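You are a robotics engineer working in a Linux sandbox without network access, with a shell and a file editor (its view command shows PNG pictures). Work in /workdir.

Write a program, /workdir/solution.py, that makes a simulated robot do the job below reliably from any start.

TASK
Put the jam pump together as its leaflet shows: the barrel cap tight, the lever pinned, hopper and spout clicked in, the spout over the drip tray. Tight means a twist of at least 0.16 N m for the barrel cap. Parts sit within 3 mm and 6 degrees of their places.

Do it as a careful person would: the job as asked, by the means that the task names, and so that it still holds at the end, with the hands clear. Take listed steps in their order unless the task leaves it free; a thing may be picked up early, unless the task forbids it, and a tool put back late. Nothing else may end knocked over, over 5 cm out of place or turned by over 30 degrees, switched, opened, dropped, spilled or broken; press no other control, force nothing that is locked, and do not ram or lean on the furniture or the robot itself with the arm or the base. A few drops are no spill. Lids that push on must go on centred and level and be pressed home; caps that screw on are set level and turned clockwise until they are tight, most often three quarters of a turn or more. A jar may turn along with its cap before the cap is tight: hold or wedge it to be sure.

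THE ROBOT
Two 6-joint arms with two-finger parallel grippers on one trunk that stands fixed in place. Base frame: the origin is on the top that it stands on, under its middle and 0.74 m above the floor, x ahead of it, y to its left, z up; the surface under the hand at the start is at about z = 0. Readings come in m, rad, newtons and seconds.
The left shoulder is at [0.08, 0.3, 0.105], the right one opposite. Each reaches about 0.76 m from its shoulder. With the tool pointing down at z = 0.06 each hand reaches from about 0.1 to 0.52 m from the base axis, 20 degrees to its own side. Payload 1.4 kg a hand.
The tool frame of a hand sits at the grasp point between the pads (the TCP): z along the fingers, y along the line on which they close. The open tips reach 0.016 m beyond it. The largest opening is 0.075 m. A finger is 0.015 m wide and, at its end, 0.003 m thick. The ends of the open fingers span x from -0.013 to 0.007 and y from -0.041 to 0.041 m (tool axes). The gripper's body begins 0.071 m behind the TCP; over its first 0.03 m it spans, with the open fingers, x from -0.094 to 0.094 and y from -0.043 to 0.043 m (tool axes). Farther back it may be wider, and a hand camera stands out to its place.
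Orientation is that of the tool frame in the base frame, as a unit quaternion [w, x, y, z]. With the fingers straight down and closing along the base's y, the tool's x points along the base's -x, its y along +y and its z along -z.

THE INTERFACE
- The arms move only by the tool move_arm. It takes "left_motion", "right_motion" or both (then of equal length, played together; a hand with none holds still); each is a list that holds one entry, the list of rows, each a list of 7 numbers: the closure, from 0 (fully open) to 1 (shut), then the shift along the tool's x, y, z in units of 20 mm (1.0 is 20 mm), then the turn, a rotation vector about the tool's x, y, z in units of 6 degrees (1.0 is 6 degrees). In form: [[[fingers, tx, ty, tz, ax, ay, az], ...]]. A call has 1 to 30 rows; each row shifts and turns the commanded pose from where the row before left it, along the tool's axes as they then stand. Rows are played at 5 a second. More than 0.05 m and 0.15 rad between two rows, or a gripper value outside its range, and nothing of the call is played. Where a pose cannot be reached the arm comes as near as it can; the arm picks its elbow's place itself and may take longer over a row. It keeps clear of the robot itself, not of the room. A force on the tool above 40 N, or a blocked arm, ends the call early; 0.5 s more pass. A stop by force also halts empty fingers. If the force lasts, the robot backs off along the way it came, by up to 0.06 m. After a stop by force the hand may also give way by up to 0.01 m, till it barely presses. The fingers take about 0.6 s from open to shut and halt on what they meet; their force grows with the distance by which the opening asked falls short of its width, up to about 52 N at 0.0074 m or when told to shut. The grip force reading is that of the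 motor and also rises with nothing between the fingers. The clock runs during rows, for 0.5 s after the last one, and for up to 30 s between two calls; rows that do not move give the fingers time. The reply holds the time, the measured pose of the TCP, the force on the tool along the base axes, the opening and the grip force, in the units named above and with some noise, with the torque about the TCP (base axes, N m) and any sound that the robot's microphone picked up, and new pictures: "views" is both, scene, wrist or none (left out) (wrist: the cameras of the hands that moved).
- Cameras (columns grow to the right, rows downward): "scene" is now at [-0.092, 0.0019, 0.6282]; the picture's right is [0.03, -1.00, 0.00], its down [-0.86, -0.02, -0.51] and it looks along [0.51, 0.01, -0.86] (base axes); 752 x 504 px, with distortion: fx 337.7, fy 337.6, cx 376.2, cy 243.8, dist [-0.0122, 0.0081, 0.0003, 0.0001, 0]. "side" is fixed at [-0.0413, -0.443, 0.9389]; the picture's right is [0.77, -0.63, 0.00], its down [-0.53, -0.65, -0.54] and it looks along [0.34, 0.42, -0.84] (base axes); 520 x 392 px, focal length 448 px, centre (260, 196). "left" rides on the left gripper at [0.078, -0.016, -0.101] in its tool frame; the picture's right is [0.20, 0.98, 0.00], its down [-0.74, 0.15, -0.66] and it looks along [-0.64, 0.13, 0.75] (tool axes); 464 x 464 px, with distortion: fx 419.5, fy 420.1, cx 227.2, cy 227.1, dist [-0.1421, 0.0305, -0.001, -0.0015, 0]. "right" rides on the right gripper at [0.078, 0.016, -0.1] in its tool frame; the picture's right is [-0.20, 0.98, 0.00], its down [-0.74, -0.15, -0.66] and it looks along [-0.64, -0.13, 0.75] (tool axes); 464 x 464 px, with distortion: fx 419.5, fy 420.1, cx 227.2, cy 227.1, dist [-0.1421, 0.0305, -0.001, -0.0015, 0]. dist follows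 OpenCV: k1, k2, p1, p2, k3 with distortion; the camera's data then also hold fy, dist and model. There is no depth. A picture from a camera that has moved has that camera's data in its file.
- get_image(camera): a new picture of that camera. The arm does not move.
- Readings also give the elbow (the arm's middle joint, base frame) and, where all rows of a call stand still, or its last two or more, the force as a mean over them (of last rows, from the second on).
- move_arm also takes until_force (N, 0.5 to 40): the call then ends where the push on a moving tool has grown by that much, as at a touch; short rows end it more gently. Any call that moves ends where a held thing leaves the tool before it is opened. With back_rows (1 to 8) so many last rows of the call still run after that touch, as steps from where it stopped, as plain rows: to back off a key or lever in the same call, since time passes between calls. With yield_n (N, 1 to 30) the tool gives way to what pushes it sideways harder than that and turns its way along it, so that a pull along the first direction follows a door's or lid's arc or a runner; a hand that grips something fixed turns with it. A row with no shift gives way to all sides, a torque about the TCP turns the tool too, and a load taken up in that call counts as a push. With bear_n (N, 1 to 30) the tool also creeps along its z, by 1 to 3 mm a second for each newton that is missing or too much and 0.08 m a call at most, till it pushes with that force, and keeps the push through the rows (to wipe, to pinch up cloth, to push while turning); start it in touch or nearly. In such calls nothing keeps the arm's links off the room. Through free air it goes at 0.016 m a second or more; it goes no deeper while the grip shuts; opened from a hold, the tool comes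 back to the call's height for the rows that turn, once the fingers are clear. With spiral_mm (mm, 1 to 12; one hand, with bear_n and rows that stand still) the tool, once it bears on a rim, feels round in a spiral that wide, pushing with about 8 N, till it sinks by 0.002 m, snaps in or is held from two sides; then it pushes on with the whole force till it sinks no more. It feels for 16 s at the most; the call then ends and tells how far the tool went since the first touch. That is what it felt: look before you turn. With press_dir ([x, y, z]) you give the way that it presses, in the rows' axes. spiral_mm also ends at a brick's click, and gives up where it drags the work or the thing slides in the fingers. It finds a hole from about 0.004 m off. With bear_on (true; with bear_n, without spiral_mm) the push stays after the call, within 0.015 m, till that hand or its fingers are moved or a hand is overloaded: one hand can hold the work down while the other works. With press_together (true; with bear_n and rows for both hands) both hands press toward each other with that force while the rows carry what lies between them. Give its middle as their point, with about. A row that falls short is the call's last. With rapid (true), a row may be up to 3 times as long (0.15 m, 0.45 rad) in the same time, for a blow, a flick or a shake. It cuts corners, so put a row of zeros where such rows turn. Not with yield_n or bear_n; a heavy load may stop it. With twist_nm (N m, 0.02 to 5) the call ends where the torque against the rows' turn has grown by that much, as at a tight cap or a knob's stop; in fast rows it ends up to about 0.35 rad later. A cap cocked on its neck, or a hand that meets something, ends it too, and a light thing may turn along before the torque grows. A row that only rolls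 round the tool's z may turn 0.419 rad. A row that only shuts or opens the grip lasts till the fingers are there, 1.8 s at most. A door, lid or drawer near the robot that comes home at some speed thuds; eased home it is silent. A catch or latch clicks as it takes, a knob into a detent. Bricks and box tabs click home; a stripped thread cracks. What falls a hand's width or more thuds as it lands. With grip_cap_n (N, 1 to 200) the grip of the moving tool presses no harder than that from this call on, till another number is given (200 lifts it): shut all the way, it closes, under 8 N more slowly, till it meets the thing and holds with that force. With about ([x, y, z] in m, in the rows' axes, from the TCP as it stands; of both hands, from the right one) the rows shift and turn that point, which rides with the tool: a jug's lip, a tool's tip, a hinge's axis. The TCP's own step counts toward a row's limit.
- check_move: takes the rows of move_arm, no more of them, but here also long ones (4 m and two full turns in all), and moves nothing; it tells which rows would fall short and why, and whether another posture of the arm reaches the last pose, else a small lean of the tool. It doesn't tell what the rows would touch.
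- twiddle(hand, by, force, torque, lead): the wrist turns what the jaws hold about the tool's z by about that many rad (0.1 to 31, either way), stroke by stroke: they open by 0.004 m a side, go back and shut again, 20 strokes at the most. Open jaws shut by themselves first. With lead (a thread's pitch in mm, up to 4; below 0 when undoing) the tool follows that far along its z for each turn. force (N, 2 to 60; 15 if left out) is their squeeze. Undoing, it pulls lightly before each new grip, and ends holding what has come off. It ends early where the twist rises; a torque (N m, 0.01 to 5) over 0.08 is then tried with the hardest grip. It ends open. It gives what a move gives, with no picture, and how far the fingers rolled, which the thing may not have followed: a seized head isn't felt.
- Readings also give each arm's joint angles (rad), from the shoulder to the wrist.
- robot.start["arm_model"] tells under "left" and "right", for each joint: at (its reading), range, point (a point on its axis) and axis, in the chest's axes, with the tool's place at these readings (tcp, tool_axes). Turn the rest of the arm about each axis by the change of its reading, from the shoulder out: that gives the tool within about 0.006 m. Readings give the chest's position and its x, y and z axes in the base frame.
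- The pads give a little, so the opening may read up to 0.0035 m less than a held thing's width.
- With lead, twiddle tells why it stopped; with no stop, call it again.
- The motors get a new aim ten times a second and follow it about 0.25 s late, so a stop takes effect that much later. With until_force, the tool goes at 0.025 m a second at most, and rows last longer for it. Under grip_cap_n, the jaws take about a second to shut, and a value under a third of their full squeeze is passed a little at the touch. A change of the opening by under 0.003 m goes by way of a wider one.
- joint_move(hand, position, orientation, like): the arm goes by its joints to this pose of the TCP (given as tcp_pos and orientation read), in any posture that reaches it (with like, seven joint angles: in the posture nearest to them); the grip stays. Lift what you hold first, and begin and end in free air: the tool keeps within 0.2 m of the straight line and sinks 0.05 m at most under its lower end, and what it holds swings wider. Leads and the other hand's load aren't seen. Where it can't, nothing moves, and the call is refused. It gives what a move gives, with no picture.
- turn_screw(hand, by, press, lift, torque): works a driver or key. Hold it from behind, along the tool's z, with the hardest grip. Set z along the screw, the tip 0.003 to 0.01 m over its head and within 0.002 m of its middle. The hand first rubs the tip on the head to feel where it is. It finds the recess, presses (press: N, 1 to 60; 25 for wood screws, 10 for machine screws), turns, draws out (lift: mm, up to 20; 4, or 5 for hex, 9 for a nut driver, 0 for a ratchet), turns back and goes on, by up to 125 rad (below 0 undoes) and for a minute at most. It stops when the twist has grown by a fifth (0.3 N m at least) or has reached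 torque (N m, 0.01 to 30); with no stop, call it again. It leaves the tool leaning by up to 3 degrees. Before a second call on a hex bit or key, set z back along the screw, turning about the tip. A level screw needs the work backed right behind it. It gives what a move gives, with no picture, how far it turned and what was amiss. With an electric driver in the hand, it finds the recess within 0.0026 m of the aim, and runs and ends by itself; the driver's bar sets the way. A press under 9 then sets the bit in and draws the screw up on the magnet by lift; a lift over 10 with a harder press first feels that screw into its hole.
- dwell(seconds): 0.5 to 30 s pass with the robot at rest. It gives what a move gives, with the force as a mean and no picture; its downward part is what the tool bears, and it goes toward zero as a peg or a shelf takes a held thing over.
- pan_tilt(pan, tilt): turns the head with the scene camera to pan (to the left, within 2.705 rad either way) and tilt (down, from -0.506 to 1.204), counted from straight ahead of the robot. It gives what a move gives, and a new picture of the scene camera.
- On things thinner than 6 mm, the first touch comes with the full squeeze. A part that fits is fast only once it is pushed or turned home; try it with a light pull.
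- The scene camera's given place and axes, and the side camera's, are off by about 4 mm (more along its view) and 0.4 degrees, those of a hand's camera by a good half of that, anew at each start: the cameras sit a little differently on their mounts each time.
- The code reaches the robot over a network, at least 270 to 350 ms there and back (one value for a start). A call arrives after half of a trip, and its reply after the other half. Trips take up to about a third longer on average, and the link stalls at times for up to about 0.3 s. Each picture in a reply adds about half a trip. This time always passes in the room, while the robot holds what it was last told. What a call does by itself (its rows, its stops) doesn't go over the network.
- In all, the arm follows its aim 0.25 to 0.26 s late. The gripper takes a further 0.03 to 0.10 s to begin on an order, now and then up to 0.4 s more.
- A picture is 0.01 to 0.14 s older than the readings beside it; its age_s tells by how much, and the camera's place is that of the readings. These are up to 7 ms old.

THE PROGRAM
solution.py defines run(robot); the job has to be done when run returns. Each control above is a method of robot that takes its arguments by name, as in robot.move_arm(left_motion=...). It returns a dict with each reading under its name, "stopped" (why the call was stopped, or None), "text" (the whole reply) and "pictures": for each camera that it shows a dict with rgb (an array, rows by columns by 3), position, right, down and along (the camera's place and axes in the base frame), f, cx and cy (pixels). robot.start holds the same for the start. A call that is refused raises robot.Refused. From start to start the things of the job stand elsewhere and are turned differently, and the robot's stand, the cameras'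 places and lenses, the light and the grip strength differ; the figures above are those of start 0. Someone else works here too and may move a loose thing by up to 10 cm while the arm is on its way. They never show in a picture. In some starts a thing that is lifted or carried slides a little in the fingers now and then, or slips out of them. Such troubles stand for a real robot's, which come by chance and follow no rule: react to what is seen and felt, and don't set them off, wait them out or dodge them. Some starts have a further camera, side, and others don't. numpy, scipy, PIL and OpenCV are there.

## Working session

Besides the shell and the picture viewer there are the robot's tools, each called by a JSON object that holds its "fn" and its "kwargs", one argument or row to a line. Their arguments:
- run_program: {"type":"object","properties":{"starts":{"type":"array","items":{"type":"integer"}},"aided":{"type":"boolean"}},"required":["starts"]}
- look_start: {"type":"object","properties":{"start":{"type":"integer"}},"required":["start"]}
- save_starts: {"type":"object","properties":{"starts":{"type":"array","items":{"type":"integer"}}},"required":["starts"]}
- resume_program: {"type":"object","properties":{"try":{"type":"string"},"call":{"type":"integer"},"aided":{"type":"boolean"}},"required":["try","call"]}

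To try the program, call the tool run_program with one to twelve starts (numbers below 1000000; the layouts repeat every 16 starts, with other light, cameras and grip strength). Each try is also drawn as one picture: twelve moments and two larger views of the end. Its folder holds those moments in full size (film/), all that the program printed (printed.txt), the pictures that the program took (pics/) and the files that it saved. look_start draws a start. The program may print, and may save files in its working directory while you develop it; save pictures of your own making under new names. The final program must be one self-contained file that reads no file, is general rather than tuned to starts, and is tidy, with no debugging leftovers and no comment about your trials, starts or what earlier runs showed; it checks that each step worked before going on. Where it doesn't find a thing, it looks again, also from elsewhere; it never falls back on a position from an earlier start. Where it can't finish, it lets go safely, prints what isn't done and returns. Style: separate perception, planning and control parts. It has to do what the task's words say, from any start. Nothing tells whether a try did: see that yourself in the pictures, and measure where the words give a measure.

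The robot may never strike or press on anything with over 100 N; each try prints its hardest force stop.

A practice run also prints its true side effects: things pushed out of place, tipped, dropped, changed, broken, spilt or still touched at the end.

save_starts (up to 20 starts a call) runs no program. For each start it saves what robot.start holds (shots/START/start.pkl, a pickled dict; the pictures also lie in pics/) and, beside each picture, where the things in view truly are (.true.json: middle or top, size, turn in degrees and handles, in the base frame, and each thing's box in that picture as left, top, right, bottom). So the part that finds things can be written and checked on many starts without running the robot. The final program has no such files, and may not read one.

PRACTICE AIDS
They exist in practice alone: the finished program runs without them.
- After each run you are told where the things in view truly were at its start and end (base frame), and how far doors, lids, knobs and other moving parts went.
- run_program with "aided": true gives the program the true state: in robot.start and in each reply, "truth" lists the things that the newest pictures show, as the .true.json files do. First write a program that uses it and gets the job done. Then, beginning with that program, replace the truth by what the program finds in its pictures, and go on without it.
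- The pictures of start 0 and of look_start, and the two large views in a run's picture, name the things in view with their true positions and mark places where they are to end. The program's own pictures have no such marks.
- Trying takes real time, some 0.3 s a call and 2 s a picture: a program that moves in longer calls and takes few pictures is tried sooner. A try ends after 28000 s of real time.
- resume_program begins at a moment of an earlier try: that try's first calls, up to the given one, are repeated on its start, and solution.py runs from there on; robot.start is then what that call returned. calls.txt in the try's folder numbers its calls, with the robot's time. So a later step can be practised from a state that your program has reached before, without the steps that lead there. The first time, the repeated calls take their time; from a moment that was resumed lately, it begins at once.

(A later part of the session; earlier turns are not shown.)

```bash
cd /workdir && wc -l src/*.py dev/*.py && cat build.sh && cat src/00_header.py src/10_geometry.py
```

```text
    12 src/00_header.py
   195 src/10_geometry.py
   168 src/20_shapes.py
   150 src/22_parts.py
    72 src/24_body.py
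   190 src/30_edges.py
   146 src/32_belief.py
   108 src/34_tracking.py
   168 src/40_room.py
    77 src/42_steps.py
   183 src/44_planner.py
   194 src/50_arms.py
   163 src/60_job.py
    20 dev/b2.py
    19 dev/b3.py
    36 dev/ba0.py
   129 dev/base0.py
    96 dev/bundle.py
    30 dev/exp_sag.py
    65 dev/fitbase.py
    49 dev/fitbase2.py
    51 dev/fitfinger.py
    71 dev/hooks.py
    19 dev/kin0.py
    42 dev/kin2.py
    38 dev/kincal.py
     4 dev/lay.py
    30 dev/main1.py
   102 dev/models.py
    20 dev/rec.py
    25 dev/selfcol.py
    15 dev/show.py
    15 dev/t_ekf.py
    23 dev/t_plan.py
    18 dev/t_why.py
  2743 total
#!/bin/bash
cd /workdir; cat src/[0-9]*.py > lib.py
"""Assembles the jam pump as its leaflet shows."""
import dataclasses
import functools
import itertools
import math

import cv2
import numpy as np
from scipy import ndimage
from scipy.sparse import csgraph
from scipy.spatial.transform import Rotation

# ======================================================================================
# Geometry: rigid transforms and the arms' kinematics
# ======================================================================================

MM = 1e-3
DEG = math.pi / 180
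EX, EY, EZ = np.eye(3)
HANDS = ("left", "right")
SIDE = {"left": -1.0, "right": 1.0}
OTHER = {"left": "right", "right": "left"}


def unit(v):
    return np.asarray(v, float) / np.linalg.norm(v)


def wrap(angle):
    return (angle + math.pi) % (2 * math.pi) - math.pi


def skew(v):
    return np.array([[0, -v[2], v[1]], [v[2], 0, -v[0]], [-v[1], v[0], 0.0]])


def rot(vector):
    return cv2.Rodrigues(np.asarray(vector, float))[0]


def rotvec(matrix):
    return Rotation.from_matrix(matrix[:3, :3]).as_rotvec()


def rot_between(a, b):
    """The smallest rotation that takes direction a to direction b."""
    axis = np.cross(a, b)
    return rot(axis / (np.linalg.norm(axis) + 1e-12) * math.atan2(np.linalg.norm(axis), np.dot(a, b)))


def pose(position=(0, 0, 0), rotation=None):
    out = np.eye(4)
    out[:3, 3] = position
    if rotation is not None:
        out[:3, :3] = rotation
    return out


def flat_pose(x, y, yaw, z=0.0):
    return pose((x, y, z), rot(EZ * yaw))


def turn(axis, angle):
    return pose(rotation=rot(np.asarray(axis, float) * angle))


def inv(frame):
    return pose(-frame[:3, :3].T @ frame[:3, 3], frame[:3, :3].T)


def apply(frame, points):
    return np.asarray(points, float) @ frame[:3, :3].T + frame[:3, 3]


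def yaw_of(frame):
    return math.atan2(frame[1, 0], frame[0, 0])


def tilt_of(frame):
    return math.acos(np.clip(frame[2, 2], -1, 1))


def exp6(delta):
    return pose(delta[:3], rot(delta[3:]))


def log6(frame):
    return np.r_[frame[:3, 3], rotvec(frame)]


def adjoint(frame):
    """Carries a small motion from the frame's own axes to those that the frame is given in."""
    out = np.zeros((6, 6))
    out[:3, :3] = out[3:, 3:] = frame[:3, :3]
    out[:3, 3:] = skew(frame[:3, 3]) @ frame[:3, :3]
    return out


def spread(shift, angle):
    """Covariance of a pose from its standard deviations in mm and degrees."""
    return np.diag(np.r_[np.ones(3) * shift * MM, np.ones(3) * angle * DEG] ** 2)


def blend(a, b, share):
    return pose(a[:3, 3] + share * (b[:3, 3] - a[:3, 3]), a[:3, :3] @ rot(share * rotvec(inv(a) @ b)))


def gap(a, b):
    """Distance and angle between two poses."""
    return np.linalg.norm(a[:3, 3] - b[:3, 3]), np.linalg.norm(rotvec(inv(a) @ b))


def shifted(frame, offset):
    return pose(frame[:3, 3] + offset, frame[:3, :3])


UPPER_ARM, FOREARM, FOREARM_BEND, WRIST_LINK = 0.264, math.hypot(0.06, 0.245), math.atan2(0.06, 0.245), 0.074
WRIST_TO_TCP = np.array([0.044, 0.0, 0.1663])
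JOINT_LOW = np.array([-2.583, -1.536, 0.035, -1.536, -1.536, -2.059])
JOINT_HIGH = np.array([3.019, 2.059, 3.054, 1.536, 1.536, 2.059])


def arm_root(hand):
    return np.array([0.06, -0.3 * SIDE[hand], 0.0])


def _axis_rotations(axis, angles):
    i, j = (axis + 1) % 3, (axis + 2) % 3
    out = np.zeros(np.shape(angles) + (3, 3))
    out[..., axis, axis] = 1
    out[..., i, i] = out[..., j, j] = np.cos(angles)
    out[..., j, i] = np.sin(angles)
    out[..., i, j] = -out[..., j, i]
    return out


def link_frames(hand, q):
    """Frames (..., 7, 4, 4) at the six joints and at the TCP, for joint angles (..., 6)."""
    q, s = np.asarray(q, float), SIDE[hand]
    chain = ((arm_root(hand), 2, s * q[..., 0]), ((0.02, 0, 0.105), 1, q[..., 1]), ((0, 0, UPPER_ARM), 1, q[..., 2]),
             ((-0.06, 0, 0.245), 1, q[..., 3]), ((0, 0, WRIST_LINK), 0, s * q[..., 4]), ((0, 0, 0), 2, s * q[..., 5]),
             (WRIST_TO_TCP, 2, 0 * q[..., 5]))
    out = np.zeros(q.shape[:-1] + (7, 4, 4))
    out[..., 3, 3] = 1
    rotation, position = np.eye(3), np.zeros(3)
    for k, (offset, axis, angle) in enumerate(chain):
        position = position + rotation @ np.asarray(offset, float)
        rotation = rotation @ _axis_rotations(axis, angle)
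        out[..., k, :3, :3], out[..., k, :3, 3] = rotation, position
    return out


def forward(hand, q):
    return link_frames(hand, q)[..., 6, :, :]


def inverse(hand, tool):
    """Joint angles (..., 6) for tool poses (..., 4, 4); NaN where the arm is too short."""
    s, rotation = SIDE[hand], tool[..., :3, :3]
    wrist = tool[..., :3, 3] - rotation @ WRIST_TO_TCP - arm_root(hand)
    swing = np.arctan2(wrist[..., 1], wrist[..., 0])
    m = _axis_rotations(2, -swing) @ rotation
    pitch = (np.arctan2(m[..., 0, 2], m[..., 2, 2]) + 0.5) % (2 * math.pi) - 0.5
    out = np.hypot(wrist[..., 0], wrist[..., 1]) - 0.02 - WRIST_LINK * np.sin(pitch)
    up = wrist[..., 2] - 0.105 - WRIST_LINK * np.cos(pitch)
    cosine = (out ** 2 + up ** 2 - UPPER_ARM ** 2 - FOREARM ** 2) / (2 * UPPER_ARM * FOREARM)
    bend = np.where(np.abs(cosine) <= 1, np.arccos(np.clip(cosine, -1, 1)), np.nan)
    lean = np.arctan2(out, up) - np.arctan2(FOREARM * np.sin(bend), UPPER_ARM + FOREARM * np.cos(bend))
    elbow = bend + FOREARM_BEND
    return np.stack([s * swing, lean, elbow, pitch - lean - elbow, s * np.arcsin(np.clip(-m[..., 1, 2], -1, 1)),
                     s * np.arctan2(m[..., 1, 0], m[..., 1, 1])], -1)


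def joint_margin(q):
    """How far the joints are from their ends, in rad; a nearly straight elbow counts as an end."""
    room = np.minimum(q - JOINT_LOW, JOINT_HIGH - q)
    room[..., 2] = np.minimum(room[..., 2], 0.5 * (q[..., 2] - FOREARM_BEND - 0.15))
    return np.nan_to_num(room.min(-1), nan=-1.0)



STIFFNESS = np.array([80.0, 80.0, 80.0, 10.0, 10.0, 10.0])
LINK_MASSES = ((1, (0, 0, 0.13), 1.5), (2, (-0.05, 0, 0.13), 1.0), (3, (-0.03, 0, 0.04), 0.45),
               (4, (0, 0, 0.01), 0.37), (5, (0, 0, 0.07), 0.7))


def joint_axes(hand, frames):
    s = SIDE[hand]
    return np.stack([sign * frames[..., k, :3, axis]
                     for k, (axis, sign) in enumerate(((2, s), (1, 1), (1, 1), (1, 1), (0, s), (2, s)))], -2)


def arm_jacobian(hand, frames, point):
    """Velocity of a point that rides with the tool, and the tool's rate of turn, for each joint."""
    axes = joint_axes(hand, frames)
    return np.r_[np.cross(axes, point - frames[:6, :3, 3]).T, axes.T]


def gravity_torques(hand, frames):
    axes, torques = joint_axes(hand, frames), np.zeros(frames.shape[:-3] + (6,))
    for link, centre, mass in LINK_MASSES:
        where = frames[..., link, :3, :3] @ np.array(centre) + frames[..., link, :3, 3]
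        lever, axis = where[..., None, :] - frames[..., :link + 1, :3, 3], axes[..., :link + 1, :]
        torques[..., :link + 1] += 9.81 * mass * (axis[..., 1] * lever[..., 0] - axis[..., 0] * lever[..., 1])
    return torques
```

```bash
cd /workdir && cat src/20_shapes.py src/22_parts.py
```

```text
# ======================================================================================
# Shapes: edges that a camera can see and solids that hide them (written in mm)
# ======================================================================================

class Shape:
    """A rigid thing as sampled edges, round outlines, and the boxes and cylinders that fill it.

    The first `opaque` solids (all, if that is None) block the view.
    """

    def __init__(self, spacing=2.0):
        self.spacing = spacing
        self.points, self.tangents = np.zeros((0, 3)), np.zeros((0, 3))
        self.limbs, self.spheres, self.solids = [], [], []
        self.opaque = None

    def _edge(self, points, tangents):
        self.points = np.r_[self.points, np.asarray(points) * MM]
        self.tangents = np.r_[self.tangents, tangents]

    def _count(self, length):
        return max(2, int(length / self.spacing + 0.37))

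    def line(self, a, b, trim=0.0):
        a, b = np.array(a, float), np.array(b, float)
        along = unit(b - a)
        a, b = a + trim * along, b - trim * along
        n = self._count(np.linalg.norm(b - a))
        self._edge(a + np.outer((np.arange(n) + 0.5) / n, b - a), np.tile(along, (n, 1)))

    def rectangle(self, x0, x1, y0, y1, z, trim=0.0):
        corners = [(x0, y0, z), (x1, y0, z), (x1, y1, z), (x0, y1, z)]
        for k in range(4):
            self.line(corners[k - 1], corners[k], trim)

    def circle(self, centre, radius, axis=EZ, arc=(0.0, 2 * math.pi)):
        n = max(4, self._count(radius * (arc[1] - arc[0])))
        angle = arc[0] + (np.arange(n) + 0.5) / n * (arc[1] - arc[0])
        frame = rot_between(EZ, axis)
        outward = np.c_[np.cos(angle), np.sin(angle), 0 * angle] @ frame.T
        self._edge(np.asarray(centre) + radius * outward, np.cross(axis, outward))

    def limb(self, a, b, radius_a, radius_b=None):
        """The outline of a cylinder or cone from a to b."""
        a, b = np.array(a, float), np.array(b, float)
        radius_b = radius_a if radius_b is None else radius_b
        self.limbs.append((a * MM, b * MM, radius_a * MM, radius_b * MM, self._count(np.linalg.norm(b - a))))

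    def sphere(self, centre, radius):
        self.spheres.append((np.array(centre) * MM, radius * MM))

    def box(self, x0, x1, y0, y1, z0, z1):
        low, high = np.array([x0, y0, z0]) * MM, np.array([x1, y1, z1]) * MM
        self.solids.append((False, pose((low + high) / 2), (high - low) / 2))

    def cylinder(self, a, b, radius):
        a, b = np.array(a, float) * MM, np.array(b, float) * MM
        half = np.array([radius * MM, radius * MM, np.linalg.norm(b - a) / 2])
        self.solids.append((True, pose((a + b) / 2, rot_between(EZ, unit(b - a))), half))

    def rod(self, a, b, radius):
        self.cylinder(a, b, radius)
        self.limb(a, b, radius)

    def slab(self, x0, x1, y0, y1, z0, z1, radius):
        """A box with rounded edges; its outline depends on where it is seen from."""
        r = radius
        self.box(x0 + r, x1 - r, y0 + r, y1 - r, z0, z1)
        self.box(x0, x1, y0 + r, y1 - r, z0 + r, z1 - r)
        self.box(x0 + r, x1 - r, y0, y1, z0 + r, z1 - r)
        corners = [(x0 + r, y0 + r), (x1 - r, y0 + r), (x1 - r, y1 - r), (x0 + r, y1 - r)]
        for k in range(4):
            self.limb((*corners[k - 1], z1 - r), (*corners[k], z1 - r), r)
            self.limb((*corners[k], z0 + r), (*corners[k], z1 - r), r)

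    def rounded_rectangle(self, a, b, radius, z):
        for k, (x, y) in enumerate(((1, 1), (-1, 1), (-1, -1), (1, -1))):
            self.circle((x * (a - radius), y * (b - radius), z), radius, arc=(k * math.pi / 2, (k + 1) * math.pi / 2))
        for sign in (-1, 1):
            self.line((sign * a, radius - b, z), (sign * a, b - radius, z))
            self.line((radius - a, sign * b, z), (a - radius, sign * b, z))

    def drum(self, x, y, radius, z0, z1, rims=()):
        """An upright cylinder with its outline, and circles given as (radius, height)."""
        self.cylinder((x, y, z0), (x, y, z1), radius)
        self.limb((x, y, z0), (x, y, z1), radius)
        for r, z in rims:
            self.circle((x, y, z), r)

    def _limbs(self):
        """One row for each sample of an outline: start, end, both radii and the share of the way."""
        rows = [np.r_[a, b, ra, rb, (k + 0.5) / n] for a, b, ra, rb, n in self.limbs for k in range(n)]
        return np.array(rows).reshape(-1, 9)

    def _solids(self):
        is_round, frames, halves = (np.array(column) for column in zip(*self.solids))
        return is_round, frames[:, :3, :3], frames[:, None, :3, 3], halves[:, None]

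    def cloud(self):
        """Points on the surface, about a centimetre apart."""
        points = np.concatenate([self.edges_from(eye)[0] for eye in (EX, EY, EX + EY, EX - EY)])
        return points[np.unique(np.rint(points / 0.009), axis=0, return_index=True)[1]]

    def bounds(self):
        _, axes, middles, halves = self._solids
        reach = halves @ np.abs(axes).transpose(0, 2, 1)
        return (middles - reach).min((0, 1)), (middles + reach).max((0, 1))

    def distance(self, points):
        """How far each point is from the nearest solid; negative inside."""
        is_round, axes, middles, halves = self._solids
        local = np.abs((points - middles) @ axes)
        local[is_round, :, 0] = np.hypot(local[is_round, :, 0], local[is_round, :, 1])
        local[is_round, :, 1] = 0
        beyond = local - halves
        inside = np.minimum(np.maximum(np.maximum(beyond[..., 0], beyond[..., 1]), beyond[..., 2]), 0)
        outside = np.maximum(beyond, 0)
        return (np.sqrt(np.einsum("kni,kni->kn", outside, outside)) + inside).min(0)

    def edges_from(self, eye):
        """Edge points and their tangents, with the outlines as they are seen from eye."""
        points, tangents = [self.points], [self.tangents]
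        a, b, ra, rb, share = np.split(self._limbs, (3, 6, 7, 8), axis=1)
        length = np.linalg.norm(b - a, axis=1, keepdims=True)
        axis = (b - a) / length
        along = ((eye - a) * axis).sum(1, keepdims=True)
        across = eye - a - axis * along
        reach = np.linalg.norm(across, axis=1, keepdims=True) + 1e-9
        cosine = (ra + (rb - ra) / length * along) / reach
        seen = np.abs(cosine[:, 0]) < 1
        aside = np.sqrt(np.maximum(1 - cosine ** 2, 0)) * np.cross(axis, across)
        for sign in (-1, 1):
            outward = (cosine * across + sign * aside) / reach
            start, run = a + ra * outward, b - a + (rb - ra) * outward
            points.append((start + share * run)[seen])
            tangents.append((run / np.linalg.norm(run, axis=1, keepdims=True))[seen])
        for centre, radius in self.spheres:
            sight = unit(eye - centre)
            angle = np.arange(32) * math.pi / 16
            outward = np.c_[np.cos(angle), np.sin(angle), 0 * angle] @ rot_between(EZ, sight).T
            lean = radius / np.linalg.norm(eye - centre)
            points.append(centre + radius * (math.sqrt(1 - lean ** 2) * outward + lean * sight))
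            tangents.append(np.cross(sight, outward))
        return np.concatenate(points), np.concatenate(tangents)

    def hides(self, points, eye, grow):
        """Which points have one of the solids, grown by that much, between them and the eye."""
        if not self.solids:
            return np.zeros(len(points), bool)
        is_round, axes, middles, halves = (column[:self.opaque] for column in self._solids)
        start, ray = (points - middles) @ axes, (eye - points) @ axes + 1e-10
        halves = np.maximum(halves + grow, 0.1 * MM)
        first, second = (-halves - start) / ray, (halves - start) / ray
        near, far = np.minimum(first, second), np.maximum(first, second)
        enter = np.maximum(np.maximum(near[..., 0], near[..., 1]), np.maximum(near[..., 2], 0))
        leave = np.minimum(np.minimum(far[..., 0], far[..., 1]), np.minimum(far[..., 2], 1))
        (x, y), (dx, dy) = start[is_round].transpose(2, 0, 1)[:2], ray[is_round].transpose(2, 0, 1)[:2]
        a, b = dx * dx + dy * dy, dx * x + dy * y
        root = np.sqrt(np.maximum(b * b - a * (x * x + y * y - halves[is_round, :, 0] ** 2), 0))
        enter[is_round] = np.maximum(enter[is_round], (-b - root) / a)
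        leave[is_round] = np.minimum(leave[is_round], (-b + root) / a)
        return (enter < leave).any(0)


# ======================================================================================
# The pump's parts. Each frame lies on the table under its part; the base's x points to its back.
# ======================================================================================

NECK, BARREL, SOCKET, HINGE, TRAY_BAY = (54.3, 52.3), (5.3, -52.1), (-9.9, 14.2), (80.7, -52.1), (-63.3, 13.1)
HINGE_HEIGHT = 148.4


def base_shape():
    s = Shape(2.5)
    s.slab(-98, 83.3, -98, 98, 0, 10, 4)
    s.slab(-24.7, 91.3, -87.9, 87.9, 10, 59, 1.5)
    s.rectangle(-94.1, -32.5, -38.8, 65, 16, trim=1)
    s.rectangle(-92.1, -34.5, -36.8, 63, 16, trim=1)
    s.spacing = 2.0
    s.drum(*NECK, 27, 59, 76.1, rims=[(27, 76.1), (27, 59)])
    s.drum(*NECK, 22.9, 76.1, 91.7, rims=[(22.9, 91.7), (17.6, 91.0)])
    s.drum(*BARREL, 19.2, 59, 109.3, rims=[(18, 111.2), (15.2, 111.2), (19.2, 59)])
    s.drum(*SOCKET, 13, 59, 73.9, rims=[(12.8, 73.9), (8.7, 73.9), (13, 59)])
    front, back, right, left, floor, top = 68.9, 96.0, -65.8, -38.3, 139.4, 164.5
    s.box(front, back, right, left, 59, floor)
    s.line((front, right, floor), (front, left, floor))
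    s.line((front, right, 59), (front, left, 59))
    for y, inward in ((right, 1), (left, -1)):
        s.box(front, back, *sorted((y, y + 7.2 * inward)), floor, top)
        s.line((front, y, 59), (front, y, top))
        s.line((back, y, 59), (back, y, top))
        s.line((front, y + 7.2 * inward, floor), (front, y + 7.2 * inward, top - 3))
        s.line((front, y, top), (back, y, top))
        s.line((front, y + 4.8 * inward, top), (back, y + 4.8 * inward, top))
        s.line((front, y, 59), (back - 5, y, 59))
        s.circle((HINGE[0], y, HINGE_HEIGHT), 4.3, EY)
    return s


def tray_shape():
    s = Shape(2.0)
    s.rounded_rectangle(26.2, 48.2, 6.7, 17)
    s.rounded_rectangle(25.0, 47.0, 5.5, 17)
    s.rounded_rectangle(25.4, 47.5, 6.7, 0)
    s.box(-25.2, 25.2, -47.2, 47.2, 0, 16.5)
    return s


def ball_shape():
    s = Shape()
    s.sphere((0, 0, 8), 8)
    s.cylinder((0, 0, 2.5), (0, 0, 13.5), 5.5)
    return s


def cage_shape():
    s = Shape(1.2)
    s.drum(0, 0, 17.4, 0, 6.5, rims=[(17.4, 6.5), (17.4, 1.5)])
    s.drum(0, 0, 5.9, 6.5, 29, rims=[(5.4, 30)])
    return s


def piston_shape():
    s = Shape(1.2)
    s.drum(0, 0, 12.9, 1, 14.7, rims=[(12.9, 14.7), (12.8, 1.1), (13, 6.1), (13, 8.4)])
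    s.drum(0, 0, 4.95, 14.7, 79, rims=[(3.9, 80)])
    return s


def cap_shape():
    s = Shape(1.5)
    s.drum(0, 0, 24.7, 0, 14, rims=[(24.7, 0)])
    s.drum(0, 0, 23.9, 14, 18, rims=[(23.9, 18), (5.3, 18)])
    return s


def lever_shape():
    """Its origin is under the hole; the handle points along -x."""
    s = Shape(2.0)
    s.box(-101.4, 9.8, -5.85, 5.85, 0, 17.7)
    s.rectangle(-101.4, 9.8, -5.85, 5.85, 17.7, trim=0.5)
    for y in (-5.85, 5.85):
        s.line((-101.4, y, 0.2), (9.8, y, 0.2))
        s.line((9.8, y, 0), (9.8, y, 17.7))
        s.circle((0, y, 9), 4.5, EY)
    s.rod((-150, 0, 9), (-102, 0, 9), 8.8)
    s.circle((-152.5, 0, 9), 7.4, EX)
    s.circle((-101.4, 0, 9), 8.8, EX)
    return s


def pin_shape():
    """Its origin is under the head's inner face; the shaft points along y."""
    s = Shape(1.2)
    corners = [(10.9 * math.cos(k * math.pi / 3), 9.5 + 10.9 * math.sin(k * math.pi / 3)) for k in range(6)]
    for k, (x, z) in enumerate(corners):
        s.line((x, -21, z), (x, 0, z), trim=1.5)
        for y in (-21, 0):
            s.line((x, y, z), (corners[k - 1][0], y, corners[k - 1][1]), trim=1)
    s.cylinder((0, -21, 9.5), (0, 0, 9.5), 9.8)
    s.rod((0, 0, 9.5), (0, 29.5, 9.5), 3.9)
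    s.limb((0, 29.5, 9.5), (0, 33.1, 9.5), 3.9, 2.3)
    s.circle((0, 33.1, 9.5), 2.3, EY)
    return s


def spout_shape():
    """Its origin is under the stem; the tube points along -x."""
    s = Shape(1.5)
    s.drum(0, 0, 10.9, 14.4, 40, rims=[(10, 41), (10.9, 14.4)])
    s.drum(0, 0, 6.8, 0, 14.4, rims=[(6.8, 0)])
    s.rod((-11, 0, 32), (-46, 0, 32), 3.7)
    s.limb((-46, 0, 32), (-62, 0, 29), 3.5, 2.4)
    s.cylinder((-46, 0, 32), (-62, 0, 29), 2.5)
    return s


def hopper_shape():
    s = Shape(2.0)
    s.drum(0, 0, 26.8, 0, 19.5, rims=[(26.8, 0), (26.8, 19.5), (23.1, 19.5)])
    s.opaque = 1
    s.limb((0, 0, 19.5), (0, 0, 64), 27.6, 46.1)
    s.drum(0, 0, 46.1, 64, 104, rims=[(47.1, 104), (42.9, 104)])
    s.cylinder((0, 0, 19.5), (0, 0, 42), 35)
    s.cylinder((0, 0, 42), (0, 0, 64), 44)
    return s


def lid_shape():
    s = Shape(2.0)
    s.drum(0, 0, 47.6, 7.5, 10.4, rims=[(47.6, 7.7), (47.6, 10.4)])
    s.cylinder((0, 0, 0), (0, 0, 7.5), 41)
    s.spacing = 1.2
    s.drum(0, 0, 6.8, 14, 23.7)
    s.drum(0, 0, 10.7, 23.7, 32.5, rims=[(10.7, 23.7), (10.5, 33)])
    return s


def leaflet_shape():
    """The board on its easel, with the origin under the middle of its lower edge."""
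    s = Shape(6.0)
    corners = [(0, -210, 2), (0, 210, 2), (97, 210, 265), (97, -210, 265)]
    for k in range(4):
        s.line(corners[k - 1], corners[k], trim=3)
    s.solids.append((False, pose((0.051, 0, 0.1325), rot(EY * math.atan2(97, 263))), np.array([0.003, 0.21, 0.141])))
    s.box(97, 193, -210, 210, 0, 200)
    return s


SHAPES = {"base": base_shape(), "tray": tray_shape(), "ball": ball_shape(), "cage": cage_shape(),
          "piston": piston_shape(), "cap": cap_shape(), "lever": lever_shape(), "pin": pin_shape(),
          "spout": spout_shape(), "hopper": hopper_shape(), "lid": lid_shape(), "leaflet": leaflet_shape()}
```

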